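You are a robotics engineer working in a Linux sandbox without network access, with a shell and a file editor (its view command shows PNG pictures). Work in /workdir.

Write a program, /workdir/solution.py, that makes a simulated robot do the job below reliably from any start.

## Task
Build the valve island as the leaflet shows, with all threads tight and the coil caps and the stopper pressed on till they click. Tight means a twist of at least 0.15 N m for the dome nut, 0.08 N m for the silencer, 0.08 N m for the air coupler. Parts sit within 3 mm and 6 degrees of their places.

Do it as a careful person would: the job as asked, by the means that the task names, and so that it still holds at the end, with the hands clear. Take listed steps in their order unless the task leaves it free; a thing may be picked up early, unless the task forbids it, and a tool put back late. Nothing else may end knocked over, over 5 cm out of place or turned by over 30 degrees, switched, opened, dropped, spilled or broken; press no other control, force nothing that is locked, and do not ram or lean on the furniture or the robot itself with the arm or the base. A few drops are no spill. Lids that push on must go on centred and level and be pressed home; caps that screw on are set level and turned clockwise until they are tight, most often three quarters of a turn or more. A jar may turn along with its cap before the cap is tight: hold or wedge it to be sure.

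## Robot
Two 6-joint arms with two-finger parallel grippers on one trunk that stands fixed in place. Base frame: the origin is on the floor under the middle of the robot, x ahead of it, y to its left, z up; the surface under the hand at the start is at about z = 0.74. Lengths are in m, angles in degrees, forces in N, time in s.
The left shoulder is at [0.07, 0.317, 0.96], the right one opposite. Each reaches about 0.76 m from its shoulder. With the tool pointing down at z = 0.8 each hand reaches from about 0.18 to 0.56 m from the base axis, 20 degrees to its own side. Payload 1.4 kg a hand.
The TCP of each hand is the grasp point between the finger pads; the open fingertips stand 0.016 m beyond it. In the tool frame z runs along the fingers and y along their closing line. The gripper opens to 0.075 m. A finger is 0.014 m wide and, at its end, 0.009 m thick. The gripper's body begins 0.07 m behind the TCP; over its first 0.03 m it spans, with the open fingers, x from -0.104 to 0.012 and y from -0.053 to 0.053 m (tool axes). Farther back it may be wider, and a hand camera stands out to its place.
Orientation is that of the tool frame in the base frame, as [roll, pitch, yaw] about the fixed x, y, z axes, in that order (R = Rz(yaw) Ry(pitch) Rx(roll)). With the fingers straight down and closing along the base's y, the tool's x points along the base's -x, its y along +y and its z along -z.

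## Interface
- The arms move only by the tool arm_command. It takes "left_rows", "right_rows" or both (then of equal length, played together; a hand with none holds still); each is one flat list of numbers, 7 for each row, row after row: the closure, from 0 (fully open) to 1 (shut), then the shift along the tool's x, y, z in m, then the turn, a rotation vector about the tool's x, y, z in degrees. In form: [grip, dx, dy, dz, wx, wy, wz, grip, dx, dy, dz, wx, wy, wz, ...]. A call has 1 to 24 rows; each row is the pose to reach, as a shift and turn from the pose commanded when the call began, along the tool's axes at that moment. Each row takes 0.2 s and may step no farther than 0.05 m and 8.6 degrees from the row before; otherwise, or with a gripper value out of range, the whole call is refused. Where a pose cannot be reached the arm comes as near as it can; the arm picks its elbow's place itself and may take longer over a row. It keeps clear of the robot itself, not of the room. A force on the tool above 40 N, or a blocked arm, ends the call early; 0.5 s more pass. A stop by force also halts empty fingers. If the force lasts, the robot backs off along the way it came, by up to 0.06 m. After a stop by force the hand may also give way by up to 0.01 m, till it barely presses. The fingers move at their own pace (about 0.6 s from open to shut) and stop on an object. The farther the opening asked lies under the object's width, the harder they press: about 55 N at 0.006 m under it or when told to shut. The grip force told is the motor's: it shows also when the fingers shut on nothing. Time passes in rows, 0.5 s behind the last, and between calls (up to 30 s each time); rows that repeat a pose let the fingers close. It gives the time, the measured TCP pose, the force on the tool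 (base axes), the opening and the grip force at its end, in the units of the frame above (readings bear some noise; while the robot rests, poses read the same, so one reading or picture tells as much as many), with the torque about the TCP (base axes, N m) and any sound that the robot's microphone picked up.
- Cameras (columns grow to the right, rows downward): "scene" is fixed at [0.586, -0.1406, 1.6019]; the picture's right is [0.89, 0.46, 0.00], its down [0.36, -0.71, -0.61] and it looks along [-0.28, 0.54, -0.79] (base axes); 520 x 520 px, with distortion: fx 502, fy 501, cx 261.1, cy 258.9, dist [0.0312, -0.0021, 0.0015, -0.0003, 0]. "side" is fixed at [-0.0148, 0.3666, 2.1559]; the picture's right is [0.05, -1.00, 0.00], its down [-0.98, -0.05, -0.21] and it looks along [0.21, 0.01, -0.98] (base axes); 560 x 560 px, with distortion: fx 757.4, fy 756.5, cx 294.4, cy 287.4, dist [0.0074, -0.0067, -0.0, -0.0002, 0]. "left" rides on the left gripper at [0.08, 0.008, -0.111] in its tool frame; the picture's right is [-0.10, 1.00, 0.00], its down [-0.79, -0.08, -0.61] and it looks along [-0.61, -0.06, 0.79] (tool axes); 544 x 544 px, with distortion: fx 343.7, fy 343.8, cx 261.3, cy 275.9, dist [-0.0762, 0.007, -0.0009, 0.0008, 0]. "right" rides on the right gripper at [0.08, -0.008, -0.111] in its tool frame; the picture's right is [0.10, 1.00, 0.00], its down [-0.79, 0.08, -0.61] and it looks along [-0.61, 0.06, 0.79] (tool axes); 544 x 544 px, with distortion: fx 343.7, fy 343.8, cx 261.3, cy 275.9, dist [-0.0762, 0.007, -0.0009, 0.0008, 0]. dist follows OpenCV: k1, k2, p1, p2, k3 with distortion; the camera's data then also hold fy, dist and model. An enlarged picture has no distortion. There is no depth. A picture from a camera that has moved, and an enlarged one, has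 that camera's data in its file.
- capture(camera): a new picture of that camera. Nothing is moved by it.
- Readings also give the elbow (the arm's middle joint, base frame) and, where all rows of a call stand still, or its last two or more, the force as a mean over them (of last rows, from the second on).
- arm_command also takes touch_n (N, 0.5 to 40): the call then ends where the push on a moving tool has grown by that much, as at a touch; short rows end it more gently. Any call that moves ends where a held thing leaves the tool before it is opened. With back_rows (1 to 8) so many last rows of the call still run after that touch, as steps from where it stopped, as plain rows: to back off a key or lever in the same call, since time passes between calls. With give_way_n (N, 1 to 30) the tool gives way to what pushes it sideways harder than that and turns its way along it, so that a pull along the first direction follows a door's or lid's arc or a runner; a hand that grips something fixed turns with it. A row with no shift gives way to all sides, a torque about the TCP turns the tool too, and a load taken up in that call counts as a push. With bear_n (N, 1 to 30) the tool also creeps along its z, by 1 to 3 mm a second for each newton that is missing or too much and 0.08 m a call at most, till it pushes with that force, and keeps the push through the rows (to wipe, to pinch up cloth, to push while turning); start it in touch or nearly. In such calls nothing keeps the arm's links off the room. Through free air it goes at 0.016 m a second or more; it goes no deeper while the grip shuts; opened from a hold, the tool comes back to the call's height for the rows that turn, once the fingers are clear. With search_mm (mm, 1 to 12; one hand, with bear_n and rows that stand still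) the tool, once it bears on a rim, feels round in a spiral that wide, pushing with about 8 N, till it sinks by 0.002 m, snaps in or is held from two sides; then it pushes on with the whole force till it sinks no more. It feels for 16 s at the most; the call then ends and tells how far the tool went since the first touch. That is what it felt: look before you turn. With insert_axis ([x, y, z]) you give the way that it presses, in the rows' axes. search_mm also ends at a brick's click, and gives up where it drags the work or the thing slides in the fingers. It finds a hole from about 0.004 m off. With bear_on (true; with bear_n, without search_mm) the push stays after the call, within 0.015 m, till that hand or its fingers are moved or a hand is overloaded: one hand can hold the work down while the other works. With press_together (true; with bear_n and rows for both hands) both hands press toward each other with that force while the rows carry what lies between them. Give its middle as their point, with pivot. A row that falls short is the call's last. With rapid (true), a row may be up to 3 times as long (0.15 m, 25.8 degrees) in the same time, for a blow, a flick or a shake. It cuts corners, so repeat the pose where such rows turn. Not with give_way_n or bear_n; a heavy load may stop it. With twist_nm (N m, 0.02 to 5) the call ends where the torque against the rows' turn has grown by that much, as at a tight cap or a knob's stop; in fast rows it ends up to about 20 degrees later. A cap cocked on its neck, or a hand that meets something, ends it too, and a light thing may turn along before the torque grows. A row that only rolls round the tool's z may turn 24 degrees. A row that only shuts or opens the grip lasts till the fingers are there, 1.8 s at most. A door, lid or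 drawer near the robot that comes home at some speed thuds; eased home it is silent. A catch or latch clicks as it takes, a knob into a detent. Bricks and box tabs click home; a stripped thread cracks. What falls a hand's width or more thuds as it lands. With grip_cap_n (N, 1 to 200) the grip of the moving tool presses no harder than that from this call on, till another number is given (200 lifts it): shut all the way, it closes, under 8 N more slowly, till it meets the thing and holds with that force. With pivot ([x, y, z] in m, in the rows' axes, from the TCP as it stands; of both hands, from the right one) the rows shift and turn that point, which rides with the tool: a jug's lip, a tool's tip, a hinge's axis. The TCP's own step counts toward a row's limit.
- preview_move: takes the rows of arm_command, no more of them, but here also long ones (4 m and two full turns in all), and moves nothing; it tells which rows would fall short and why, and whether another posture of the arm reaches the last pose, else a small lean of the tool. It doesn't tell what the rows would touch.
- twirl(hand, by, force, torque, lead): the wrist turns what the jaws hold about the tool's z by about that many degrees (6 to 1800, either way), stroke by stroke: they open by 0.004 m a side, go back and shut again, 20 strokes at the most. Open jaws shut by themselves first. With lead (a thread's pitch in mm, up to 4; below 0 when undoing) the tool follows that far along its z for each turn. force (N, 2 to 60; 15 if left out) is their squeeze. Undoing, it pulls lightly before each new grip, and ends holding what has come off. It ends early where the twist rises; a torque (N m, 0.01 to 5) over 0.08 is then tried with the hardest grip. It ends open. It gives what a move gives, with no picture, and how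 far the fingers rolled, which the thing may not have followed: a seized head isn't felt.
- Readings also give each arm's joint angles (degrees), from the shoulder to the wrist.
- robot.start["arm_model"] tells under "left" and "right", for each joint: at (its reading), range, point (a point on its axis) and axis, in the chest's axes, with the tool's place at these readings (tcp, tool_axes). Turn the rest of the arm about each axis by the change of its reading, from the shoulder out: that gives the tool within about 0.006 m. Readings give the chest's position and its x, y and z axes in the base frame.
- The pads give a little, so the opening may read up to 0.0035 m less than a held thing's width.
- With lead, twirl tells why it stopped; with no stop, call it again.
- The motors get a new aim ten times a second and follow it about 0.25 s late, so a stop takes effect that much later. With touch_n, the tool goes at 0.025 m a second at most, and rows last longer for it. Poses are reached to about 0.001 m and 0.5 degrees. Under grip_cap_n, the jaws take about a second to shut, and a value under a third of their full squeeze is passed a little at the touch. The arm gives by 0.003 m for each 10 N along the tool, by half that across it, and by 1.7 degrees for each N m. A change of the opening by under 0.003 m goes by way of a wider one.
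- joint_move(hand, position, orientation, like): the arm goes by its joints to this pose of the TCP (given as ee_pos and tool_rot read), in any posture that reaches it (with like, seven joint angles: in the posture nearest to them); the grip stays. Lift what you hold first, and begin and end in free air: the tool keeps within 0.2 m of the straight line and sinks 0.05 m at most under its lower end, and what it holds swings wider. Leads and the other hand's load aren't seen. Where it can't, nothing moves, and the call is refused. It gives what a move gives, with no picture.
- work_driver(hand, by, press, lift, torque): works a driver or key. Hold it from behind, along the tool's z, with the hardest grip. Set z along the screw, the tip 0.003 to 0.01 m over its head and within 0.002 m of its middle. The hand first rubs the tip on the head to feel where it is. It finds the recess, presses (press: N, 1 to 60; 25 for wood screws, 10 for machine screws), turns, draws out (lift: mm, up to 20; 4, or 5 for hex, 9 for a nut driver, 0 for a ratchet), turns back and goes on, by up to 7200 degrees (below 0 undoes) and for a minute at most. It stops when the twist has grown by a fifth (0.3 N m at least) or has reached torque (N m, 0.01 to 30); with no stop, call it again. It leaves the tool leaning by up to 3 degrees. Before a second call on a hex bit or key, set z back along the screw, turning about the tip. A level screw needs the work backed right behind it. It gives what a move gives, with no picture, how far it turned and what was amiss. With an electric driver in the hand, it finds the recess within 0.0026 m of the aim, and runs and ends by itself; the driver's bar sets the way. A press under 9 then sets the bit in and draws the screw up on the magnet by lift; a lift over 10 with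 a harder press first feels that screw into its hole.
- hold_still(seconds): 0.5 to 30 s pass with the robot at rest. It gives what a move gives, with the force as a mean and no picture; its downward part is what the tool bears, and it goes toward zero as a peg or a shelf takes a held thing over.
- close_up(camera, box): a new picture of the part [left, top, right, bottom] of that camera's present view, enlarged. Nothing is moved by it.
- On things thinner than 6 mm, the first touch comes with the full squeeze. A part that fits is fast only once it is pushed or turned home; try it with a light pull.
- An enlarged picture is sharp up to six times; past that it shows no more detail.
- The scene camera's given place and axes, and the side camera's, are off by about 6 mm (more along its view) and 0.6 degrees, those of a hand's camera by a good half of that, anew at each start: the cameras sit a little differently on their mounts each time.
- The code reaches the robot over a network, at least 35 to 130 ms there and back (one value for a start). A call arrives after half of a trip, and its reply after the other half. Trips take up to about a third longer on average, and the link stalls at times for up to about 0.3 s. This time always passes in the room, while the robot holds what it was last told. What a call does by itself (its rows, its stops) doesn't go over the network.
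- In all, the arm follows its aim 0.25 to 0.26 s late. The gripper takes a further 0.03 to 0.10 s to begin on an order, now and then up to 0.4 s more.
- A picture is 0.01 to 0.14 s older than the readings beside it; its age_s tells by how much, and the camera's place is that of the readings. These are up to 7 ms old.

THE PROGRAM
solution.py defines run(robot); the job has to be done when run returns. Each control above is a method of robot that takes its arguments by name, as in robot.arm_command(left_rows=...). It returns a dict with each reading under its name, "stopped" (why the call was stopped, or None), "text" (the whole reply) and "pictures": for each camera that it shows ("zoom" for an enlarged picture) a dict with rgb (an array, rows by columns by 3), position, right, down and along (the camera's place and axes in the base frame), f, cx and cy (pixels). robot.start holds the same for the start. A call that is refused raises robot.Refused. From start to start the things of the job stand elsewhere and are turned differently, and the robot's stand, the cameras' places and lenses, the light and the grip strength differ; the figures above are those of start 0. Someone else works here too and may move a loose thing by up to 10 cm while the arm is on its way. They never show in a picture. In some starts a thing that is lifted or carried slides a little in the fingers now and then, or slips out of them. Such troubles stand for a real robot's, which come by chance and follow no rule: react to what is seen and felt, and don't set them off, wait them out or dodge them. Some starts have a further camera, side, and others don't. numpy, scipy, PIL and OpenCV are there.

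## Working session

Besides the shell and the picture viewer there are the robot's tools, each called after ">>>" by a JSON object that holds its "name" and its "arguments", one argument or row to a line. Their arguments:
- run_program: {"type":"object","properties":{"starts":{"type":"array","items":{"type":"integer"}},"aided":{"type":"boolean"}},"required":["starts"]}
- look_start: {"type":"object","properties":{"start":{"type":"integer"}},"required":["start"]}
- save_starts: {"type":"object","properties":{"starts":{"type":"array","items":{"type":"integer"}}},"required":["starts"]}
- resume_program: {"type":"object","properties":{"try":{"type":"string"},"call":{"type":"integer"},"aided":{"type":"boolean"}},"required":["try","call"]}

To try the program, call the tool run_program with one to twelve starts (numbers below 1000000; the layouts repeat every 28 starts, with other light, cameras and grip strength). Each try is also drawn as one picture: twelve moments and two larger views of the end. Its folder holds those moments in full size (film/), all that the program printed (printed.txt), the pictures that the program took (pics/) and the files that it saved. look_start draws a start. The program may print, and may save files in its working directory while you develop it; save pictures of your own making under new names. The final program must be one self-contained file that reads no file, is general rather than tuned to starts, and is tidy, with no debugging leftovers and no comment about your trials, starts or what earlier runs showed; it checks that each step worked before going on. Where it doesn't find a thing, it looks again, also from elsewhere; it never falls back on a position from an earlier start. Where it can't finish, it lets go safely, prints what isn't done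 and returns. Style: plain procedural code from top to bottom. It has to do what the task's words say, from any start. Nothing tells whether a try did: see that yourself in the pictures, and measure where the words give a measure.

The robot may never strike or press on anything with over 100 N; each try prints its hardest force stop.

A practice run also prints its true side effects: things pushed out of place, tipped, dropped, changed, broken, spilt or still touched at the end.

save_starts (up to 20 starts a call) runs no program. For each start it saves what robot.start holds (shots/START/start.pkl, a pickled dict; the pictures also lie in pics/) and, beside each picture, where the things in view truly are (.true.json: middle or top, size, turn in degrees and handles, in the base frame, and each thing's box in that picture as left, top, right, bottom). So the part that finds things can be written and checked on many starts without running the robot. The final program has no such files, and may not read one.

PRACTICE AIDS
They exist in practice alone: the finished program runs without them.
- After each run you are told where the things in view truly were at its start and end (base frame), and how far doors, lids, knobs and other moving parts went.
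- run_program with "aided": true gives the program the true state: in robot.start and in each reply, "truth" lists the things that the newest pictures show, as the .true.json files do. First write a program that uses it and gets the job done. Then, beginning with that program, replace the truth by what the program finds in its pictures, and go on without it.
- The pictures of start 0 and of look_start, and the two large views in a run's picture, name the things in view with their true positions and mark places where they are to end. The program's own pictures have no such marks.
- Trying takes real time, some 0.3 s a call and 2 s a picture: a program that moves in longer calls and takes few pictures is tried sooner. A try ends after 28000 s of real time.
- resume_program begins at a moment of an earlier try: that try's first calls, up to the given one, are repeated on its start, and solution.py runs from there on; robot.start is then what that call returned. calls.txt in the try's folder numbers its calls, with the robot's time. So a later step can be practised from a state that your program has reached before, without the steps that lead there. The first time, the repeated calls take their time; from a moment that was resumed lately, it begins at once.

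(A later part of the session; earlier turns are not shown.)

```bash
cd /workdir; cat src/e_calibration.py src/h_looking.py
```

```text
# ---------------------------------------------------------------- where the arms and the work truly are
#
# One Kalman filter holds the errors of both arms and their cameras, the manifold's place,
# and the pose of the one part being handled (in the base frame, or in the tool's once it is held).

OFFSET, FLEX, SLACK, MOUNT, DRIFT, JITTER = (slice(k, k + 6) for k in range(0, 36, 6))
STAND = slice(36, 39)
ARM_STATE = {"left": slice(0, 39), "right": slice(39, 78)}
MANIFOLD, PART = slice(78, 81), slice(81, 87)
DRIFT_SIZE = np.array([0.08, 0.08, 0.1, 0.15, 0.15, 0.15]) * DEG
JITTER_SIZE = 0.045 * DEG
ARM_DOUBT = np.r_[np.full(6, 2.2 * DEG), np.array([0.01, 0.1, 0.15, 0.6, 0.6, 0.01]) * DEG, np.full(6, 0.05 * DEG),
                  np.full(3, 2.5 * MM), np.full(3, 0.35 * DEG), DRIFT_SIZE, np.full(6, JITTER_SIZE), np.array([1, 1, 2.5]) * MM]
ARM_USUAL = np.r_[np.zeros(12), np.array([0.1, 0.08, 0.05, 0.05, 0.08, 0.08]) * DEG, np.zeros(21)]


def camera_mount(hand):
    """The camera's nominal pose in the tool frame."""
    side = SIDE[hand]
    R = np.array([[-0.0974 * side, -0.7869, -0.6094], [0.9952, -0.077 * side, -0.0597 * side], [0, -0.6123, 0.7906]])
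    u, _, vt = np.linalg.svd(R)
    return pose(u @ vt, [0.0804, 0.0078 * side, -0.1114])


def joint_error(x, hand, q, lean):
    """True joint angles less those read; lean tells which way each joint last turned."""
    own = x[ARM_STATE[hand]]
    return own[OFFSET] + own[FLEX] * weight_torque(q) - own[SLACK] * lean + own[DRIFT] + own[JITTER]


def tool_pose(cell, hand, x=None, q=None):
    x, arm = cell.x if x is None else x, cell.arms[hand]
    q = arm.q if q is None else q
    return moved(forward(hand, q + joint_error(x, hand, q, arm.lean)), x[ARM_STATE[hand]][STAND])


def camera_in_tool(cell, hand, x=None):
    return cell.arms[hand].mount @ shift((cell.x if x is None else x)[ARM_STATE[hand]][MOUNT])


def camera_pose(cell, hand, x=None):
    return tool_pose(cell, hand, x) @ camera_in_tool(cell, hand, x)


def manifold_pose(cell, x=None):
    dx, dy, angle = (cell.x if x is None else x)[MANIFOLD]
    return cell.manifold_start @ pose(turn(2, angle), [dx, dy, 0])


def part_pose(cell, x=None):
    x = cell.x if x is None else x
    T = cell.part_start @ shift(x[PART])
    return T if cell.holder is None else tool_pose(cell, cell.holder, x) @ T


def joints_for(cell, hand, T, lean=0.0):
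    """The joint readings at which the tool truly stands at T (one pose or many)."""
    T = T.copy()
    T[..., :3, 3] -= cell.x[ARM_STATE[hand]][STAND]
    true = backward(hand, T)
    x = cell.x.copy()
    x[ARM_STATE[hand]][JITTER] = 0
    q = true - joint_error(x, hand, true, lean)
    q = true - joint_error(x, hand, q, lean)
    q[..., 2] = np.where(true[..., 2] > 14 * DEG, q[..., 2], 0)
    return q


def restart(cell, where, covariance):
    cell.x[where] = 0
    cell.P[where, :] = cell.P[:, where] = 0
    cell.P[where, where] = covariance


def set_manifold(cell, T, doubt):
    cell.manifold_start = pose(turn(2, np.arctan2(T[1, 0], T[0, 0])), [T[0, 3], T[1, 3], TABLE])
    restart(cell, MANIFOLD, np.diag([doubt, doubt, doubt / 0.15]) ** 2)


def set_part(cell, T, doubt):
    """Starts to follow a part that is not held; doubt is given along and about the base axes."""
    to_own = np.kron(np.eye(2), T[:3, :3].T)
    cell.part_start, cell.holder = T, None
    restart(cell, PART, to_own @ np.diag(doubt) ** 2 @ to_own.T)


def reframe_part(cell, holder):
    """Hands the followed part over to a hand's frame, or back to the base frame."""
    def in_new_frame(x):
        return part_pose(cell, x) if holder is None else inverse(tool_pose(cell, holder, x)) @ part_pose(cell, x)
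    start = in_new_frame(cell.x)
    change = np.eye(len(cell.x))
    change[PART] = slope(lambda x: unshift(inverse(start) @ in_new_frame(x)), cell.x)
    cell.P = change @ cell.P @ change.T
    cell.part_start, cell.holder = start, holder
    cell.x[PART] = 0


def loosen_part(cell, frame, doubt):
    """Admits that the part may have moved by about doubt along and about the axes of a frame, given in the base frame."""
    own = inverse(part_pose(cell)) @ frame
    A = slope(lambda x: unshift(own @ shift(x) @ inverse(own)), np.zeros(6)) * doubt
    cell.P[PART, PART] += A @ A.T


def age_calibration(cell, hand, travel):
    """After a move the errors that belong to one posture fade, and new ones come."""
    first = ARM_STATE[hand].start
    for where, keep, size in ((DRIFT, np.exp(-travel / (50 * DEG)), DRIFT_SIZE), (JITTER, np.exp(-travel / (0.3 * DEG)), np.full(6, JITTER_SIZE))):
        k = np.arange(where.start, where.stop) + first
        cell.x[k] *= keep
        cell.P[k, :] *= keep
        cell.P[:, k] *= keep
        cell.P[k, k] += size ** 2 * (1 - keep ** 2)


def learn(cell, misfit, H, pull=0.0, limit=np.inf):
    """Corrects the filter so that misfit(x) comes near zero, weighted by H, unless that strains it beyond limit."""
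    x = cell.x
    for attempt in range(2):
        A = slope(misfit, x)
        gain = np.linalg.inv(np.eye(len(H)) + H @ A @ cell.P @ A.T)
        gap = misfit(x) + A @ (cell.x - x)
        x = cell.x + cell.P @ A.T @ gain @ (pull - H @ gap)
    strain = gap @ gain @ H @ gap
    if strain < limit:
        P = cell.P - cell.P @ A.T @ gain @ H @ A @ cell.P
        cell.x, cell.P = x, (P + P.T) / 2
    return strain


def doubt_of(cell, place):
    """Covariance of a pose that depends on the filter's state, in that pose's own frame."""
    back = inverse(place(cell.x))
    A = slope(lambda x: unshift(back @ place(x)), cell.x)
    return A @ cell.P @ A.T


def learn_fit(cell, place, fit, limit=np.inf):
    """Takes in an edge fit; place(x) is the pose in the camera's frame that the filter expects."""
    middle = fit.edges.points.mean(0)
    size = np.sqrt((norm(fit.edges.points - middle) ** 2).mean())
    ray = middle - inverse(fit.pose)[:3, 3]
    floor = np.diag(np.r_[np.full(3, 0.1 * MM), np.full(3, 0.15 * MM / size + 0.05 * DEG)]) ** 2
    floor[:3, :3] += np.outer(ray, ray) * (0.1 * MM / size) ** 2
    about = slope(lambda x: unshift(pose(p=middle) @ shift(x) @ pose(p=-middle)), np.zeros(6))
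    soften = np.linalg.inv(np.eye(6) + fit.H @ about @ floor @ about.T)
    back = inverse(fit.pose)
    return learn(cell, lambda x: unshift(back @ place(x)), soften @ fit.H, soften @ fit.pull, limit)


# ---------------------------------------------------------------- taking pictures

SCENE_ZOOM = 3
FINE = 5 / MM


def hide_robot(cell, view, own=None):
    """Masks the platform and the arms in a view, and the gripper of the hand that took it."""
    for tile in PLATFORM_TILES:
        if apply(inverse(view.pose), tile.corners)[:, 2].min() > 0.01:
            paint(view.hidden, view, tile, np.eye(4), 1)
    for hand, arm in cell.arms.items():
        if hand == own:
            mask = paint(np.zeros_like(view.hidden), view, model(gripper(arm.width)), tool_pose(cell, hand), 1)
            view.hidden |= cv2.dilate(mask, np.ones((3, 3), np.uint8), iterations=int(view.f[0] / 170))
            continue
        centres, radii = arm_balls(hand, arm.q)
        seen = apply(inverse(view.pose), centres)
        for point, pixel, radius in zip(seen, project(view, seen), radii):
            if point[2] > 0.3 * norm(point):
                cv2.circle(view.hidden, tuple(int(n) for n in pixel), int(radius * view.f[0] / point[2]), 1, -1)


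def allow_for_exposure(view, things):
    """Scales a view's table colour to the brightness of the table and the plate in it."""
    small = cut_out(view, np.zeros(2), np.array(view.hidden.shape, float), 0.2)
    known, shade = paint_things(small, things), shades(small.rgb, view.table)
    plate = known == STUFFS["alu"]
    grey = (small.hidden == 0) & (abs(shade[..., 1:]) < 0.7).all(-1) & ((known == 0) | plate) & (shade[..., 0] > -0.7)
    if grey.sum() > 500:
        view.table = view.table * np.exp(np.percentile((shade[..., 0] - 0.25 * plate)[grey], 65))


def shoot(cell, hand, middle=None, radius=0.0):
    """A picture from a hand's camera: its whole view, or an enlarged one of a ball."""
    arm, lens = cell.arms[hand], cell.lenses[hand]
    if middle is None:
        view = view_of(cell.robot.capture(camera=hand)["pictures"][hand])
    else:
        size = len(lens.rgb)
        seen = apply(inverse(camera_pose(cell, hand)), middle)
        half = np.clip(radius * lens.f[0] * norm(seen) / max(seen[2], 0.02) ** 2, size / 12, size / 2)
        centre = np.clip(project(lens, seen), half, size - half)
        view = view_of(cell.robot.close_up(camera=hand, box=[*map(float, centre - half), *map(float, centre + half)])["pictures"]["zoom"])
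    cell.clock += 0.1
    arm.q = backward(hand, view.pose @ inverse(arm.mount))
    view.pose, view.hand = camera_pose(cell, hand), hand
    hide_robot(cell, view, hand)
    if middle is None:
        places = table_places(cell.bench, (-0.4, 0.4), (-0.09, 0.25), 0.01)
        colour = table_colour(view, places[gap_to(columns_of(cell.things[0]), places) > 0.02])
        lens.tables += [] if colour is None else [colour]
    colours = np.array(lens.tables or cell.lenses["scene"].tables)
    view.table = np.median(colours / colours.mean(1)[:, None], 0) * np.median(colours.mean(1))
    if middle is None and colour is not None:
        view.table *= np.clip(colour.mean() / view.table.mean(), 0.7, 1.4)
    else:
        allow_for_exposure(view, cell.things)
    return view


def piece_together(lens, tiles):
    """Joins enlarged pictures; each has its own exposure, and is matched to the others where they overlap."""
    size = (SCENE_ZOOM * len(lens.rgb),) * 2
    f, c = lens.f[[0, 0]] * SCENE_ZOOM, lens.c * SCENE_ZOOM
    rgb, filled = np.zeros((*size, 3), np.float16), np.zeros(size, bool)
    gain = 1.0
    for tile in sorted(tiles, key=lambda tile: norm(tile.c - len(tile.rgb) / 2)):
        warp = np.c_[np.diag(f / tile.f), c - f / tile.f * tile.c]
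        colours = cv2.warpAffine(tile.rgb, warp, size)
        inside = cv2.warpAffine(np.pad(np.ones(np.array(tile.hidden.shape) - 4, np.uint8), 2), warp, size, flags=cv2.INTER_NEAREST) > 0
        shared = inside & filled & (colours[..., 1] > 40) & (colours[..., 1] < 225)
        if shared.sum() > 200:
            gain = np.median(rgb[shared, 1].astype(np.float32) / colours[shared, 1])
        rgb[inside & ~filled] = colours[inside & ~filled] * gain
        filled |= inside
    return Record(pose=lens.pose, rgb=np.minimum(rgb + 0.5, 255).astype(np.uint8), hidden=(~filled).astype(np.uint8),
                  f=f, c=c, dist=np.zeros(5), hand=None)


def scene_view(cell, places):
    """One large picture from the scene camera, pieced together from enlarged ones that show the places."""
    lens = cell.lenses["scene"]
    size = len(lens.rgb)
    side = size / SCENE_ZOOM + 5
    pixels = pixels_of(lens, places)
    pixels = pixels[in_sight(lens, pixels)]
    steps = lambda span: np.linspace(span.min(), max(span.max() - side, span.min()), int(np.ptp(span) / (side - 5)) + 1)
    tiles = []
    for top in steps(pixels[:, 1]):
        span = pixels[(pixels[:, 1] >= top) & (pixels[:, 1] <= top + side), 0]
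        for left in steps(span) if len(span) else ():
            corner = np.minimum([left, top], size - side)
            reply = cell.robot.close_up(camera="scene", box=[*map(float, corner), *map(float, corner + side)])
            tiles.append(view_of(reply["pictures"]["zoom"]))
    view = piece_together(lens, tiles)
    hide_robot(cell, view)
    view.table = table_colour(view, table_places(pose(p=on_level(lens, lens.c, TABLE)[0]), (-0.22, 0.22), (-0.22, 0.22), 0.008))
    lens.tables.append(view.table)
    return view


def table_places(T, xs, ys, step=0.02):
    """A grid of points on the table, in the frame T."""
    grid = np.stack(np.meshgrid(np.arange(xs[0], xs[1] + MM, step), np.arange(ys[0], ys[1] + MM, step), [0]), -1)
    return apply(T, grid.reshape(-1, 3))


# ---------------------------------------------------------------- measuring

def measure(cell, view, shape, place, others=(), count=None):
    """Finds a model in a hand's picture near the pose place(x), and corrects the filter by it.

    Gives the edge fit, or None where the model is not there.
    """
    def seen(x):
        return inverse(camera_pose(cell, view.hand, x)) @ place(x)

    view.pose = camera_pose(cell, view.hand)
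    T, expected, doubt = place(cell.x), seen(cell.x), doubt_of(cell, seen)
    per_metre = view.f[0] / norm(apply(expected, shape.middle))
    shifts = np.sqrt(np.diag(doubt)[:3].max())
    turns = np.sqrt(np.diag(T[:3, :3] @ doubt[3:, 3:] @ T[:3, :3].T))
    error = shifts + 0.5 * turns.max() * min(shape.radius, 0.05)
    if error * per_metre > 7 and count is None:
        patch = evidence_near(view, shape, apply(T, shape.middle), 3 * error, others)
        step = max(3 * MM / shape.radius, 2 * DEG)
        n = int(2.5 * turns[2] / step) if shape.symmetry != ROUND else 0
        starts = [spun(T, k * step, apply(T, shape.middle)) for k in range(-n, n + 1)]
        T = match(patch, shape, starts, 3 * error, [min(shifts, 0.01), *np.minimum(turns, [0.15, 0.15, step])], 40)[1]
        error = min(error, 0.6 * MM + 0.015 * shape.radius)
    to_camera = inverse(view.pose)
    bodies = [(to_camera @ t.pose, MODELS[t.kind].solids) for t in others if in_front(view, t)]
    fit = fit_edges(view, to_camera @ T, shape.solids, bodies, np.linalg.inv(doubt), expected, np.clip(error * per_metre, 2, 7), count)
    if fit is None or fit.quality < 0.3 or learn_fit(cell, seen, fit, 45) > 45:
        return None
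    view.pose = camera_pose(cell, view.hand)
    refresh(cell)
    return fit


def in_front(view, thing):
    """Whether a thing may show in a view."""
    seen, radius = apply(inverse(view.pose), middle_of(thing)), MODELS[thing.kind].radius
    border = 1.5 * radius * view.f[0] / max(seen[2], 0.01)
    pixel = project(view, seen)
    return thing.kind != "leaflet" and seen[2] > -radius and (pixel > -border).all() and (pixel < len(view.rgb) + border).all()


def refresh(cell):
    """Puts the manifold, and all that is mounted on it, where the filter has it."""
    for thing in cell.things:
        if thing.seat is not None:
            thing.pose = manifold_pose(cell) @ thing.seat


def measure_manifold(cell, view, also=()):
    return measure(cell, view, MODELS["manifold"], lambda x: manifold_pose(cell, x), cell.things[1:] + list(also))


def measure_fingers(cell, hand):
    """Shows the filter where the fingertips stand in the hand's picture."""
    width = cell.arms[hand].width
    view = shoot(cell, hand, apply(tool_pose(cell, hand), np.array([0, 0, 8 * MM])), width / 2 + 0.018)
    view.hidden[:] = 0
    return measure(cell, view, model(gripper(width)), lambda x: tool_pose(cell, hand, x), count=2)
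```

```bash
cd /workdir; cat src/i_routes.py src/l_job.py dev/exp7.py dev/ed.py dev/lg.sh dev/sh.py
```

```text
# ---------------------------------------------------------------- keeping clear of things

FIXED_COLUMNS = np.array([[0.0415, 0, 1, 0, 0.1265, 0.434, 0, 0.868, 0.795], [-0.04, 0, 1, 0, 0, 0, 0.05, 2.5, 0]])
FOLDED = np.array([0, -5, 102, 72, 0, 0]) * DEG
PARKED = 95 * DEG


def hand_balls(opening):
    """Balls (x, y, z, radius) in the tool frame that hold the fingers, the gripper's body, the camera and the wrist."""
    balls = []
    for z, x0, thick, n in ((16, -7, 5, 4), (11, -9, 6.5, 4), (5, -12, 8, 4), (-2, -16, 9, 4), (-10, -25, 10, 5),
                            (-19, -36, 12.5, 5), (-30, -52, 16, 5), (-44, -95, 21, 7), (-58, -95, 24, 7)):
        balls += [(x, side * (opening / 2 / MM + y), z, 0.07 * (16 - z))
                  for x in np.linspace(x0, 7, n) for y in (0.3 * thick, thick) for side in (-1, 1)]
    balls += [(x, y, -76, 12) for x in np.linspace(-98, 6, 6) for y in np.linspace(-47, 47, 6)]
    balls += [(x, y, -130, 21) for x in (72, 88) for y in (-10, 10)] + [(x, 0, -150, 16) for x in (20, 45)]
    balls += [(-44, 0, z, 52) for z in (-125, -170, -215)]
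    return np.array(balls) * MM


def arm_balls(hand, q):
    """Middles and radii of coarse balls that hold a whole arm."""
    T, _, (base, lift, elbow, wrist, _, _) = linkage(hand, q)
    k = np.linspace(0, 1, 7)[:, None]
    hand_points = apply(T, np.array([[-44, 0, -170], [-44, 0, -120], [-44, 25, -70], [-44, -25, -70], [-15, 25, -20], [-15, -25, -20], [70, 0, -135]]) * MM)
    return (np.vstack([base - 0.06 * UP, lift + (elbow - lift) * k, elbow + (wrist - elbow) * k, hand_points]),
            np.r_[np.full(15, 0.055), 0.06, 0.06, 0.065, 0.065, 0.04, 0.04, 0.035])


def obstacles(cell, without=()):
    return np.vstack([FIXED_COLUMNS] + [columns_of(t) for t in cell.things if all(t is not other for other in without)])


def clearance(columns, poses, balls):
    """The narrowest gap between the balls and the columns at each tool pose; gaps over 3 cm are not told apart."""
    gaps = np.full(len(poses), 0.03)
    for first in range(0, len(poses), 64):
        some = poses[first:first + 64]
        points = (balls[:, :3] @ some[:, :3, :3].transpose(0, 2, 1) + some[:, None, :3, 3]).astype(np.float32)
        low = points[..., 2] - balls[:, 3]
        x, y = points[..., 0], points[..., 1]
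        for column in columns:
            reach = norm(column[4:6]) + column[6] + 0.03 + balls[:, 3]
            i, j = np.nonzero((low < column[7] + 0.03) & (abs(x - column[0]) < reach) & (abs(y - column[1]) < reach))
            if len(i):
                np.minimum.at(gaps, first + i, gap_to(column[None], points[i, j]) - balls[j, 3])
    return gaps


def above_table(poses, balls):
    return (poses[:, 2, :3] @ balls[:, :3].T - balls[:, 3]).min(1) + poses[:, 2, 3] - TABLE


def room_in_joints(q):
    """How far postures are from the nearest joint limit."""
    return np.minimum(q - LOWEST, HIGHEST - q).min(-1)


def gaps_along(cell, hand, postures, columns):
    """The narrowest gap of the hand, its load and the forearm at each of some postures."""
    arm = cell.arms[hand]
    balls = np.vstack([hand_balls(max(arm.width, arm.opening)), np.c_[arm.load, np.zeros(len(arm.load))]])
    poses = np.array([tool_pose(cell, hand, q=q) for q in postures])
    gaps = np.minimum(clearance(columns, poses, balls), above_table(poses, balls))
    forearms = np.array([arm_balls(hand, q)[0][8:15] for q in postures])
    return np.minimum(gaps, gap_to(columns[columns[:, 7] > 0.85], forearms).min(1) - 0.055)


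def raised(cell, hand, q, height):
    """The posture with the tool lifted to a height, and drawn in as far as that needs."""
    T = tool_pose(cell, hand, q=q)
    inward = (shoulder(hand) - T[:3, 3]) * [1, 1, 0]
    trials = joints_for(cell, hand, np.array([moved(T, UP * max(height - T[2, 3], 0) + inward * k) for k in np.arange(0, 0.4, 0.02)]))
    good = np.flatnonzero(room_in_joints(trials) > 0)
    return trials[good[0]] if len(good) else q


def route(cell, hand, goal, without=()):
    """Joint readings, row by row, on a short way to a posture that keeps clear of things."""
    arm, columns = cell.arms[hand], obstacles(cell, without)
    wanted = 0.022 if arm.calibrated else 0.03
    ends = gaps_along(cell, hand, [arm.q, goal], columns) - 3 * MM
    lifts = [[raised(cell, hand, q, height) for q in (arm.q, goal)] for height in (0.83, 0.87, 0.92, 0.98)]
    folded = [FOLDED + q * [1, 0, 0, 0, 0, 1] for q in (arm.q, goal)]
    choices = [[], *lifts[:3], [lifts[1][0], (folded[0] + folded[1]) / 2, lifts[1][1]], lifts[3],
               [lifts[2][0], *folded, lifts[2][1]], [lifts[3][0], *folded, lifts[3][1]]]
    best, widest = None, -np.inf
    for stops in choices:
        stops = [arm.q, *stops, goal]
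        rows = [q for a, b in zip(stops, stops[1:]) if norm(b - a) > 0.1 * DEG for q in swing(hand, a, b)] or [goal]
        fine = np.array([a + (b - a) * k for a, b in zip([arm.q] + rows, rows) for k in (0.5, 1)])
        places = np.array([forward(hand, q)[:3, 3] for q in [arm.q, *fine]])
        leeway = np.minimum(ends[0] + 0.3 * norm((places[1:] - places[0])[:, :2]), ends[1] + 0.3 * norm((places[1:] - places[-1])[:, :2]))
        margin = (gaps_along(cell, hand, fine, columns) - np.minimum(leeway, wanted)).min()
        if margin > widest:
            best, widest = rows, margin
        if margin >= -1e-6:
            break
    return best


def park(cell, hand):
    """Folds an arm away to its own side."""
    goal = FOLDED + [SIDE[hand] * PARKED, 0, 0, 0, 0, 0]
    if abs(cell.arms[hand].q - goal).max() > 8 * DEG:
        drive(cell, hand, [row(q) for q in route(cell, hand, goal)])


def travel(cell, hand, goal, opening=None, without=(), ending=()):
    """Takes an arm to a posture and on through some more, after moving the other arm out of the way."""
    park(cell, "left" if hand == "right" else "right")
    postures = route(cell, hand, goal, without) + list(ending)
    return drive(cell, hand, [row(q, opening) for q in postures + postures[-1:]])


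def viewpoints(cell, hand, target, distances, count, random):
    """Safe postures from which a hand's camera sees a point above its fingers, each with the direction of the view."""
    arm = cell.arms[hand]
    heading = np.arctan2(*(target - shoulder(hand))[1::-1])
    to_tool = inverse(camera_in_tool(cell, hand))
    poses = []
    for _ in range(count):
        R = turn(2, heading + random.uniform(-1.9, 1.9)) @ turn(1, random.uniform(-0.6, 0.5)) @ turn(0, random.uniform(-0.4, 0.4)) @ FINGERS_DOWN
        ray = np.array([random.uniform(-0.15, 0.15), random.uniform(-0.36, -0.2), 1])
        sight = apply(inverse(to_tool), ray / norm(ray) * random.uniform(*distances))
        poses.append(pose(R, target - R @ sight))
    poses = np.array(poses)
    q = joints_for(cell, hand, poses)
    rays = target - (poses @ inverse(to_tool))[:, :3, 3]
    rays /= norm(rays)[:, None]
    balls = hand_balls(FULL_OPENING) + [0, 0, 0, 0 if arm.calibrated else 0.03]
    good = (room_in_joints(q) > 8 * DEG) & (rays[:, 2] < -0.62) & (above_table(poses, balls) > 0.04)
    good[good] = clearance(obstacles(cell), poses[good], balls) > 0.025
    good &= (norm((poses[:, :3, 3] - shoulder(hand))[:, :2]) > 0.19) & (q[:, 0] * SIDE[hand] > -70 * DEG)
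    return q[good], rays[good]


# ---------------------------------------------------------------- getting to know the place

def calibrate(cell, hand):
    """Looks at the manifold from several postures and at the fingertips, till the arm's errors are known."""
    arm, random = cell.arms[hand], np.random.default_rng(1)
    visited, found = [], 0
    for attempt in range(9):
        target = apply(manifold_pose(cell), np.array([0, 0, PLATE * MM]))
        q, rays = viewpoints(cell, hand, target, (0.2, 0.32) if found else (0.3, 0.36), 1500, random)
        if not len(q):
            continue
        if found:
            novelty = np.min([norm((q - other) * [1.5, 1, 1, 1, 1, 0.5]) for other in visited], 0)
            goal = q[(novelty - 0.15 * norm(q - arm.q)).argmax()]
        else:
            goal = q[(rays[:, 2] + 0.2 * norm(q[:, 4:]) + 0.3 * attempt * random.random(len(q))).argmin()]
        travel(cell, hand, goal, 0.075 if attempt % 2 else 0.06)
        visited.append(goal)
        if attempt < 3:
            measure_fingers(cell, hand)
        found += measure_manifold(cell, shoot(cell, hand)) is not None
        arm.calibrated = found >= 3
        if found == 6:
            return True
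    return arm.calibrated


def get_bearings(cell):
    """Finds the manifold and the leaflet, calibrates both arms and the scene camera, and gives the scene's view."""
    for hand in SIDE:
        park(cell, hand)
    view = scene_view(cell, table_places(pose(p=TABLE * UP), (0.12, 0.9), (-0.75, 0.9)))
    work = find_manifold(view, np.array([0.4, 0.1, TABLE]), 0.42, 0.5 * DEG)
    seen = inverse(view.pose) @ work.pose
    set_manifold(cell, work.pose, 7 * MM)
    cell.things = [work]
    refresh(cell)
    view.pose, cell.bench = work.pose @ inverse(seen), bench_of(work.pose)
    leaflet = find_leaflet(view, cell.things)
    cell.things.append(leaflet)
    beside = inverse(work.pose) @ leaflet.pose
    for hand in sorted(SIDE, key=lambda hand: SIDE[hand] * work.pose[1, 3]):
        calibrate(cell, hand)
    learn(cell, lambda x, now=cell.x[MANIFOLD].copy(): x[MANIFOLD] - now, np.eye(3) / (0.05 * MM) ** 2)
    view.pose = cell.lenses["scene"].pose = work.pose @ inverse(seen)
    cell.bench, leaflet.pose = bench_of(work.pose), work.pose @ beside
    return view


def new_cell(robot):
    start = robot.start
    lenses = {name: view_of(start["pictures"][name]) for name in ("scene", "left", "right")}
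    for lens in lenses.values():
        lens.tables = []
    size = PART.stop
    cell = Record(robot=robot, arms={hand: new_arm(hand, start) for hand in SIDE}, lenses=lenses, clock=0.0, things=[],
                  x=np.zeros(size), P=np.zeros((size, size)), manifold_start=np.eye(4), part_start=np.eye(4), holder=None)
    for where in ARM_STATE.values():
        cell.x[where], cell.P[where, where] = ARM_USUAL, np.diag(ARM_DOUBT) ** 2
    return cell


# ---------------------------------------------------------------- the leaflet

def step(kind, places, height, entry):
    """Parts of one kind: their poses on the manifold, and how far above them they meet their pins, studs or holes."""
    return [Record(kind=kind, pose=pose(p=np.array([x, y, height]) * MM), entry=entry * MM) for x, y in places]


STEPS = [step("gasket", [(x, -12) for x in STATIONS], PLATE, 12),
         step("valve", [(x, -12) for x in STATIONS], PLATE + 3, 9),
         step("bar", [(0, -12)], 57, 15),
         step("nut", STUDS, 65, 7),
         step("coil", [(x, 25) for x in STATIONS], 39, 36),
         step("cap", [(x, 25) for x in STATIONS], 65, 10),
         step("silencer", VENTS, PLATE - 6, 6),
         step("coupler", [AIR_IN], PLATE - 6, 6),
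         step("stopper", [FITTING], 26.5, 11)]
from rig import *
@guarded
def run(robot):
    cell=new_cell(robot);hand='left';arm=cell.arms[hand];cell.things=[]
    park(cell,'right')
    T=pointing(np.array([.42,.36,.9]),0.3);drive(cell,hand,[row(q) for q in swing(hand,arm.q,backward(hand,T))])
    def raw(zs,**o):
        q0=arm.q;c=cell.clock;r=robot.arm_command(left_rows=[x for z in zs for x in (0,0,0,z*MM,0,0,0)],**o);take_readings(cell,r)
        return 'dt %.1f dq %s d %s'%(cell.clock-c-.2*len(zs)-.5,(arm.q-q0)[1:4]/DEG,(forward(hand,arm.q)-forward(hand,q0))[:3,3]/MM)
    for o in [{},dict(rapid=True),dict(twist_nm=5),dict(give_way_n=30),dict(touch_n=40),dict(pivot=[0,0,.01])]:
        raw([-20,-40]);raw([10,20,28,34,38,40])
        log(o,raw([-4,-8],**o));log('   next',raw([0]))
    for prof in ([10,20,30,40],[10,20,28,34,38,40],[10,20,26,30,32,34,36,37,38,39,40]):
      for k in range(2):
        raw([-20,-40]);log(len(prof),raw(prof));log('    hold',raw([0]),'|',raw([0]*10));log('    on 3',raw([3]));log('    on 3',raw([3]));log('    on 6',raw([2,4,6]));raw([-12])
import glob,re
def sub(old,new,count=1):
    hits=[f for f in sorted(glob.glob('/workdir/src/*.py')) if old in open(f).read()]
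    assert len(hits)==1,(len(hits),old[:80])
    s=open(hits[0]).read();assert count==0 or s.count(old)==count,(s.count(old),old[:80]);open(hits[0],'w').write(s.replace(old,new))
def put(code,after=None):
    """replace a top-level function (or add it after another one)"""
    code=code.strip('\n')+'\n';name=re.match(r'def (\w+)',code).group(1)
    for f in sorted(glob.glob('/workdir/src/*.py')):
        s=open(f).read();m=re.search(r'^def %s\(.*?(?=\n\n\n\S|\Z)'%(after or name),s,re.S|re.M)
        if m:
            old=m.group(0);tail='\n' if old.endswith('\n') else ''
            new=(old.rstrip('\n')+'\n\n\n' if after else '')+code.rstrip('\n')+tail
            open(f,'w').write(s[:m.start()]+new+s[m.end():]);return
    raise Exception('no '+name)
def drop(name):
    for f in sorted(glob.glob('/workdir/src/*.py')):
        s=open(f).read();m=re.search(r'\n\n^def %s\(.*?(?:\n(?=\n\n\S)|\Z)'%name,s,re.S|re.M)
        if m:open(f,'w').write(s[:m.start()]+s[m.end():]);return
    raise Exception('no '+name)
#!/bin/bash
# lg.sh run from [n] : short log
sed -n "/$2/,\$p" /workdir/runs/$1*/log.txt | cut -d']' -f2- | grep -v -E "${4:-^   drive|OK q 0.[5-9]}" | sed 's/  */ /g; s/\[ /[/g' | cut -c1-170 | head -${3:-60}
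import sys,glob;sys.path.insert(0,'/workdir/dev')
from sheet import sheet
d=sys.argv[1];cols=int(sys.argv[2]);size=int(sys.argv[3]);ns=[]
for a in sys.argv[4:]:
    ns+=list(range(int(a.split('-')[0]),int(a.split('-')[-1])+1))
sheet([f for n in ns for f in glob.glob(f'/workdir/runs/{d}/m/{n:03d}_*.jpg')],'/workdir/pics/s.png',cols,size)
```

```bash
cd /workdir; cat src/j_grasps.py src/k_handling.py
```

```text
# ---------------------------------------------------------------- choosing grasps
#
# A part goes to its seat in one grasp where that suits both ends. Otherwise it is taken
# in any way that works, and set down upright on a free spot from which a good grasp is open.

TIP = 16 * MM
HOVER = 35 * MM
THREADED = ("nut", "silencer", "coupler")
TIP_CORNERS = np.array([[x, y, TIP] for x in (-6 * MM, 6 * MM) for y in (-0.5, 0.5)])
RELAY_COST = 3.5


def site(point, line, width, floor, force=30, cost=0.0):
    """Where a part is gripped: the point, the closing line's angle about z, the width, the tips' lowest height."""
    return Record(point=np.array(point) * MM, line=line * DEG, width=width * MM, floor=floor * MM, force=force, cost=cost)


SITES = {
    "gasket": [site((0, 0, 1.5), 90, 48, 0, 20), site((0, 0, 1.5), 0, 24, 0, 20, 1.0)],
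    "valve": [site((0, 3, 21), 0, 22, 10)],
    "bar": [site((0, 0, 4), 90, 16, 1, 40)],
    "nut": [site((0, 0, 5.5), 90, 10, 2)],
    "coil": [site((0, 0, 18), 0, 22, 9)],
    "cap": [site((0, 0, 7), 0, 18, 2.5)],
    "silencer": [site((0, 0, 11), 90, 17, 7.5), site((0, 0, 25), 0, 15, 17, cost=1.0)],
    "coupler": [site((0, 0, 31), 0, 21.8, 20)],
    "stopper": [site((0, 0, 19), 0, 15, 12.5)],
}
SPARE_SITES = {
    "gasket": [site((0, y, 1.5), 0, 24, 0, 20, 0.5) for y in (-16, 16)],
    "valve": [site((0, y, 23), 0, 22, 12, 50, 1.0) for y in (-16, 17)] + [site((0, 37, 40), line, 8.7, 33, 50, 2.5) for line in range(0, 180, 30)],
    "bar": [site((x, 0, 4), 90, 16, 1, 55, abs(x) / 30) for x in (-50, -25, 25, 50)],
    "coil": [site((0, 6, 18), 90, 36, 9, cost=0.5), site((0, 18, 15), 0, 18.8, 7, cost=1.5)],
}
TILT_COST = {"gasket": 4, "valve": 1, "bar": 3, "nut": 6, "coil": 1, "cap": 2, "silencer": 6, "coupler": 6, "stopper": 2}


def grasp_at(place, flip, tilt, lean=0.0, skew=0.0):
    """The tool's pose in the part's frame: tilted about the closing line, and leaning or skewed away from square."""
    R = turn(2, place.line + (flip - 0.5) * np.pi + skew) @ turn(0, lean) @ turn(1, -tilt) @ FINGERS_DOWN
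    G = pose(R, place.point - R[:, 2] * (7 + 7 * abs(tilt)) * MM)
    lowest = apply(G, TIP_CORNERS * [1, place.width + 8 * MM, 1])[:, 2].min()
    return moved(G, UP * max(place.floor - lowest, 0))


def grasps_for(kind, rough):
    """The ways to hold a part; the rough ones serve only to move it on the table."""
    flips = (0, 1) if MODELS[kind].symmetry == 1 else (0,)
    tilts = [-38, -30, -22, -12, 0, 12, 25, 35, 44, 51, 57, 63] if rough else [-22, -12, 0, 12, 25, 35]
    twists = [(lean, skew) for lean in (0, -12, 12, -24, 24) for skew in (0, -14, 14, -26, 26)] if rough else [(0, 0)]
    grasps = []
    for place, flip, tilt in itertools.product(SITES[kind] + SPARE_SITES.get(kind, []) * rough, flips, np.array(tilts) * DEG):
        square = grasp_at(place, flip, tilt)
        for lean, skew in np.array(twists) * DEG:
            if (skew == 0 or MODELS[kind].symmetry in (1, 2)) and (lean == 0 or kind != "gasket") and abs(lean) * place.width < 10 * MM:
                cost = place.cost + (1.5 if rough else TILT_COST[kind]) * abs(tilt) + 14 * abs(lean) + 9 * abs(skew)
                grasps.append(Record(site=place, held=square, taken=grasp_at(place, flip, tilt, lean, skew), cost=cost,
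                                     opening=place.width + (abs(lean) + abs(skew)) * 22 * MM))
    return grasps


GRASPS = {(kind, rough): grasps_for(kind, rough) for kind in SITES for rough in (False, True)}


def copies(repeats):
    """The turns about z under which a part stays the same."""
    return np.array([pose(turn(2, angle)) for angle in np.arange(repeats or 24) * 2 * np.pi / (repeats or 24)])


def backed_off(poses, distance):
    """Tool poses drawn back from a part: straight up, or along the fingers where they point down toward the robot."""
    back = -poses[..., :3, 2]
    near = (poses[..., 0, 3] < 0.21) & (abs(poses[..., 1, 3]) < 0.48) & (back[..., 0] > 0)
    poses = poses.copy()
    poses[..., :3, 3] += distance * np.where(near[..., None], back, UP)
    return poses


def pose_costs(cell, hand, poses, opening, columns):
    """How awkward each tool pose is, along with the way to it; infinite where it cannot be had."""
    balls, hovers = hand_balls(opening), backed_off(poses, HOVER)
    q = joints_for(cell, hand, poses)
    room = np.minimum(room_in_joints(q), room_in_joints(joints_for(cell, hand, hovers)))
    good = np.flatnonzero((room > 0) & (q[:, 0] * SIDE[hand] > -80 * DEG) & (above_table(poses, balls * [1, 1, 1, 0]) > -3 * MM))
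    gaps = np.minimum(clearance(columns, poses[good], balls), above_table(poses[good], balls[balls[:, 2] < -0.015]) + 2 * MM)
    gaps = np.minimum(gaps, clearance(FIXED_COLUMNS, hovers[good], balls))
    costs = np.full(len(poses), np.inf)
    costs[good] = (np.where(gaps > -1.5 * MM, 3 * np.exp(-gaps / (3 * MM)), np.inf) + 3 * np.exp(-room[good] / (8 * DEG))
                   + 0.15 * q[good, 5] ** 2)
    return costs


def grasp_costs(cell, hand, grasps, poses, margin, columns, taking=False):
    """The cost of the hand's pose for each grasp (rows) with the part at each pose (columns)."""
    tools = poses @ np.array([grasp.taken if taking else grasp.held for grasp in grasps])[:, None]
    openings = np.round([(grasp.opening if taking else grasp.site.width) / (2 * MM) for grasp in grasps]) * 2 * MM
    costs = np.empty(tools.shape[:2])
    for opening in np.unique(openings):
        some = openings == opening
        costs[some] = pose_costs(cell, hand, tools[some].reshape(-1, 4, 4), opening + 2 * margin, columns).reshape(some.sum(), -1)
    return costs


def seating_costs(cell, hand, seat, columns):
    """The cost of each good grasp at a seat, and the part's best pose there in the manifold's frame."""
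    grasps = GRASPS[seat.kind, False]
    poses = seat.pose @ copies(ROUND if seat.kind in THREADED else MODELS[seat.kind].symmetry)
    costs = grasp_costs(cell, hand, grasps, manifold_pose(cell) @ poses, 2.5 * MM, columns)
    if seat.kind in THREADED:
        costs = np.mean([np.roll(costs, k, 1) for k in range(5)], 0)
    return costs.min(1) + [grasp.cost for grasp in grasps], poses[costs.argmin(1)]


def taking_costs(cell, hand, thing, grasps, columns):
    """The cost of each grasp where a part now is, and which of its like poses that refers to."""
    poses = thing.pose @ copies(MODELS[thing.kind].symmetry)
    costs = grasp_costs(cell, hand, grasps, poses, 5 * MM, columns, True)
    costs += 0.3 * norm(joints_for(cell, hand, poses @ np.array([grasp.taken for grasp in grasps])[:, None]) - cell.arms[hand].q)
    return costs.min(1), poses[costs.argmin(1)]


def working_hands(cell):
    return [hand for hand, arm in cell.arms.items() if arm.calibrated]


def plan_direct(cell, thing, seat):
    """The best single grasp from a part's place to its seat."""
    columns, grasps = obstacles(cell, [thing]), GRASPS[thing.kind, False]
    plans = []
    for hand in working_hands(cell):
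        there, starts = taking_costs(cell, hand, thing, grasps, columns)
        back, goals = seating_costs(cell, hand, seat, columns)
        k = (there + back).argmin()
        plans.append(Record(cost=there[k] + back[k], hand=hand, thing=thing, grasp=grasps[k], start=starts[k], seat=goals[k], spot=None))
    return min(plans, key=lambda plan: plan.cost)


def free_spots(cell, thing, columns):
    """A few places on the table, well apart, with room round them and within easy reach."""
    places = table_places(cell.bench, (-0.42, 0.42), (-0.08, 0.24), 0.015)
    reach = np.array([norm((places - shoulder(hand))[:, :2]) for hand in working_hands(cell)])
    merits = np.minimum(gap_to(columns, places + [0, 0, 2 * MM]), 0.08) - 0.25 * abs(reach - 0.38).min(0)
    merits += 0.015 * (reach.max(0) < 0.5) - (places[:, 0] < 0.25)
    spots = []
    for k in np.argsort(-merits)[:500]:
        if len(spots) < 9 and all(norm(places[k] - spot) > 0.07 for spot in spots):
            spots.append(places[k])
    return spots


def body_balls(kind):
    """Points all over a part's outline, as balls without size."""
    solids = MODELS[kind].solids
    points = [np.linspace(a, b, int(norm(b - a) / (8 * MM)) + 2)[1:] for s in solids for ring in (s.a, s.b)
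              for a, b in zip(ring[::1 + len(ring) // 8], np.roll(ring[::1 + len(ring) // 8], 1, 0))]
    return np.c_[np.vstack(points), np.zeros(sum(map(len, points)))]


def plan_relay(cell, thing, seat):
    """The best way to set a part down on a spot from which it can go to its seat."""
    columns, kind = obstacles(cell, [thing]), thing.kind
    good, rough = GRASPS[kind, False], GRASPS[kind, True]
    spots = free_spots(cell, thing, columns)
    attitudes = [np.eye(4)] + [resting(MODELS[kind], thing.pose[2, :3])] * int(thing.pose[2, 2] < 0.7)
    poses = np.array([pose(turn(2, yaw), spot) @ T for T in attitudes for spot in spots for yaw in np.arange(12) * 30 * DEG])
    onward = np.min([(grasp_costs(cell, hand, good, poses[:12 * len(spots)], 5 * MM, columns)
                      + seating_costs(cell, hand, seat, columns)[0][:, None]).min(0) for hand in working_hands(cell)], 0)
    repeats = MODELS[kind].symmetry or 12
    onward = np.tile(onward.reshape(-1, repeats, 12 // repeats).min(1), repeats).ravel()
    onward = np.r_[np.minimum(onward, 30), np.full(len(poses) - len(onward), 40)]
    gaps = clearance(columns, poses, body_balls(kind))
    onward += np.where(gaps > 8 * MM, 3 * np.exp(-gaps / (8 * MM)), np.inf)
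    best = Record(cost=np.inf)
    for hand in working_hands(cell):
        there, starts = taking_costs(cell, hand, thing, rough, columns)
        there += [grasp.cost for grasp in rough]
        order = [k for k in np.argsort(there) if there[k] < np.inf]
        order = list({id(rough[k].held): k for k in order[::-1]}.values())
        for k in sorted(order, key=lambda k: there[k])[:14]:
            costs = there[k] + grasp_costs(cell, hand, [rough[k]], poses, 4 * MM, columns)[0] + onward
            costs += 2 * norm(poses[:, :3, 3] - thing.pose[:3, 3]) + RELAY_COST
            if costs.min() < best.cost:
                best = Record(cost=costs.min(), hand=hand, thing=thing, grasp=rough[k], start=starts[k], seat=None, spot=poses[costs.argmin()])
    return best


def plan_move(cell, things, seat):
    """The cheapest next move that brings one of some like parts to a seat or nearer to it, or None."""
    best = min((plan_direct(cell, thing, seat) for thing in things), key=lambda plan: plan.cost)
    if best.cost > RELAY_COST + 2:
        best = min([best] + [plan_relay(cell, thing, seat) for thing in things], key=lambda plan: plan.cost)
    return best if best.cost < np.inf else None


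# ---------------------------------------------------------------- taking and putting down

LEAST_RATE = 0.05 * DEG / MM


def glide(cell, hand, poses, opening=None, last=4 * MM):
    """Moves the tool through true poses on straight lines, slowing down toward the last one."""
    postures, start = [], tool_pose(cell, hand)
    for end in poses:
        gap = unshift(inverse(start) @ end)
        postures += straight(cell, hand, start, end, paced(norm(gap[:3]) + 0.2 * norm(gap[3:]), 8 * MM, 0.03, last if end is poses[-1] else 0.02))
        start = end
    return drive(cell, hand, [row(q, opening) for q in postures + postures[-1:]])


def run_in(cell, hand, goal, heights):
    """Joint readings at some distances before a pose, on a straight way along which no joint stands still.

    A joint that keeps turning one way keeps its friction, so the error seen at one stop holds for the next.
    """
    J = jacobian(hand, joints_for(cell, hand, goal))
    way = (goal - backed_off(goal, 1.0))[:3, 3]
    rates = np.linalg.solve(J, np.r_[way, 0, 0, 0])
    rates[[0, 2, 5]] = np.array([1, np.sign(rates[2]), -1]) * np.maximum(abs(rates[[0, 2, 5]]) * [0, 1, 0], LEAST_RATE)
    rates[[1, 3, 4]] = np.linalg.solve(J[:3, [1, 3, 4]], way - J[:3, [0, 2, 5]] @ rates[[0, 2, 5]])
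    turning = J[3:] @ rates
    poses = [backed_off(goal, h) for h in heights]
    poses = np.array([pose(shift([0, 0, 0, *-turning * max(h, 0)])[:3, :3] @ T[:3, :3], T[:3, 3]) for h, T in zip(heights, poses)])
    return joints_for(cell, hand, poses, np.sign(rates))


def arrive(cell, hand, goal, height, opening=None, without=()):
    """Travels to the stop at a height before a pose."""
    first, *rest = run_in(cell, hand, goal, height + np.array([16, 8, 3, 0]) * MM)
    return travel(cell, hand, first, opening, without, rest)


def close_in(cell, hand, goal, height, free=True):
    """Goes on toward a pose till a height before it, taking up any error on the way."""
    arm = cell.arms[hand]
    now = norm((tool_pose(cell, hand) - goal)[:3, 3])
    k = paced(max(now - height, MM), 6 * MM, 10 * MM, 3 * MM)
    first, *rest = run_in(cell, hand, goal, [now, *now + (height - now) * k])
    taken_up = np.minimum(k * max(1, (now - height) / max(now - 2 * MM, MM)), 1)
    postures = [q + (arm.q - first) * (1 - share) for q, share in zip(rest, taken_up)]
    return drive(cell, hand, [row(q) for q in postures + postures[-1:]], free)


def bear_down(cell, hand, goal, force):
    """Lowers the tool slowly to a pose, and presses down there."""
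    start = tool_pose(cell, hand)
    postures = straight(cell, hand, start, goal, paced(norm((goal - start)[:3, 3]), 3 * MM, 4 * MM, 3 * MM))
    push = np.r_[-force * UP, 0, 0, 0]
    return drive(cell, hand, [row(q) for q in postures] + [row(postures[-1], push=push * k) for k in (0.5, 1, 1)], free=False)


def work_fingers(cell, hand, opening, force=None):
    """Opens or shuts the fingers where they are; shut, they press with the force."""
    options = {} if force is None else {"grip_cap_n": float(force)}
    rows = [float(np.clip(1 - opening / FULL_OPENING, 0, 1)), 0, 0, 0, 0, 0, 0]
    take_readings(cell, cell.robot.arm_command(**{hand + "_rows": rows}, **options))
    cell.arms[hand].opening = opening


def others_than(cell, thing):
    return [other for other in cell.things if other is not thing]


def measure_part(cell, view, thing):
    """Finds the followed part in a view."""
    fit = measure(cell, view, MODELS[thing.kind], lambda x: part_pose(cell, x), others_than(cell, thing))
    thing.pose = part_pose(cell)
    return fit


def look_at_part(cell, hand, thing, margin):
    thing.pose = part_pose(cell)
    view = shoot(cell, hand, middle_of(thing), MODELS[thing.kind].radius + margin)
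    return view, measure_part(cell, view, thing)


def follow(cell, thing):
    """Has the filter follow a loose part from its last known place."""
    spin = min(3 * MM / MODELS[thing.kind].radius, 0.3)
    level = abs(apply(thing.pose, MODELS[thing.kind].corners)[:, 2].min() - TABLE) < 1.5 * MM and not crowded(thing, cell.things)
    set_part(cell, thing.pose, [4 * MM, 4 * MM, 0.3 * MM, 0.005, 0.005, spin] if level else [4 * MM, 4 * MM, 2.5 * MM, 0.07, 0.07, spin])


def note_grip(cell, hand, place):
    """Tells the filter that the fingers have drawn the part to their middle and squared it."""
    reframe_part(cell, hand)
    frame = pose(tool_pose(cell, hand)[:3, :3], apply(part_pose(cell), place.point))
    loosen_part(cell, frame, [0.7 * MM, 3 * MM, 0.4 * MM, 4 * DEG, 1 * DEG, 10 * DEG])
    line = turn(2, place.line)[:, 0]

    def misfit(x):
        held = cell.part_start @ shift(x[PART])
        return np.array([apply(held, place.point)[1], held[0, :3] @ line, held[2, :3] @ line])
    learn(cell, misfit, np.diag(np.array([0.3 * MM, 0.7 * DEG, 0.5 * DEG]) ** -2.0))


def held_pose(cell):
    return cell.part_start @ shift(cell.x[PART])


def take(cell, plan):
    """Looks at a part from above it, grips it and lifts it; tells whether it is in the hand."""
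    hand, thing, grasp = plan.hand, plan.thing, plan.grasp
    arm = cell.arms[hand]
    thing.pose = plan.start
    arrive(cell, hand, thing.pose @ grasp.taken, HOVER, min(grasp.opening + 12 * MM, FULL_OPENING))
    follow(cell, thing)
    if look_at_part(cell, hand, thing, 0.018)[1] is None:
        return False
    close_in(cell, hand, thing.pose @ grasp.taken, 12 * MM)
    look_at_part(cell, hand, thing, 0.01)
    close_in(cell, hand, thing.pose @ grasp.taken, 0 if grasp.site.floor else -3 * MM, bool(grasp.site.floor))
    work_fingers(cell, hand, 0, grasp.site.force)
    note_grip(cell, hand, grasp.site)
    glide(cell, hand, [backed_off(tool_pose(cell, hand), HOVER)], last=0.015)
    arm.load = apply(held_pose(cell), body_balls(thing.kind)[:, :3])
    return abs(arm.width - grasp.site.width) < 4 * MM and look_at_part(cell, hand, thing, 0.006)[1] is not None


def let_go(cell, hand, thing, width):
    """Opens the fingers a little and draws them up."""
    reframe_part(cell, None)
    thing.pose = part_pose(cell)
    work_fingers(cell, hand, min(width + 8 * MM, FULL_OPENING))
    cell.arms[hand].load = np.zeros((0, 3))
    glide(cell, hand, [backed_off(tool_pose(cell, hand), HOVER)], last=0.015)


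def set_down(cell, plan):
    """Puts the held part on a spot of the table."""
    hand, goal = plan.hand, plan.spot @ inverse(held_pose(cell))
    arrive(cell, hand, goal, 20 * MM, without=[plan.thing])
    close_in(cell, hand, goal, -2 * MM, False)
    let_go(cell, hand, plan.thing, plan.grasp.site.width)
    plan.thing.pose = plan.spot


def over_seat(cell, plan, height):
    """The tool's pose that holds the part at a height over its seat."""
    return moved(manifold_pose(cell) @ plan.seat, UP * height) @ inverse(held_pose(cell))


def seat_error(cell, plan):
    """How the held part lies off its seat, along and about the manifold's axes."""
    work = manifold_pose(cell)
    return unshift(pose(p=-plan.seat[:3, 3]) @ inverse(work) @ part_pose(cell) @ inverse(pose(plan.seat[:3, :3])))
```

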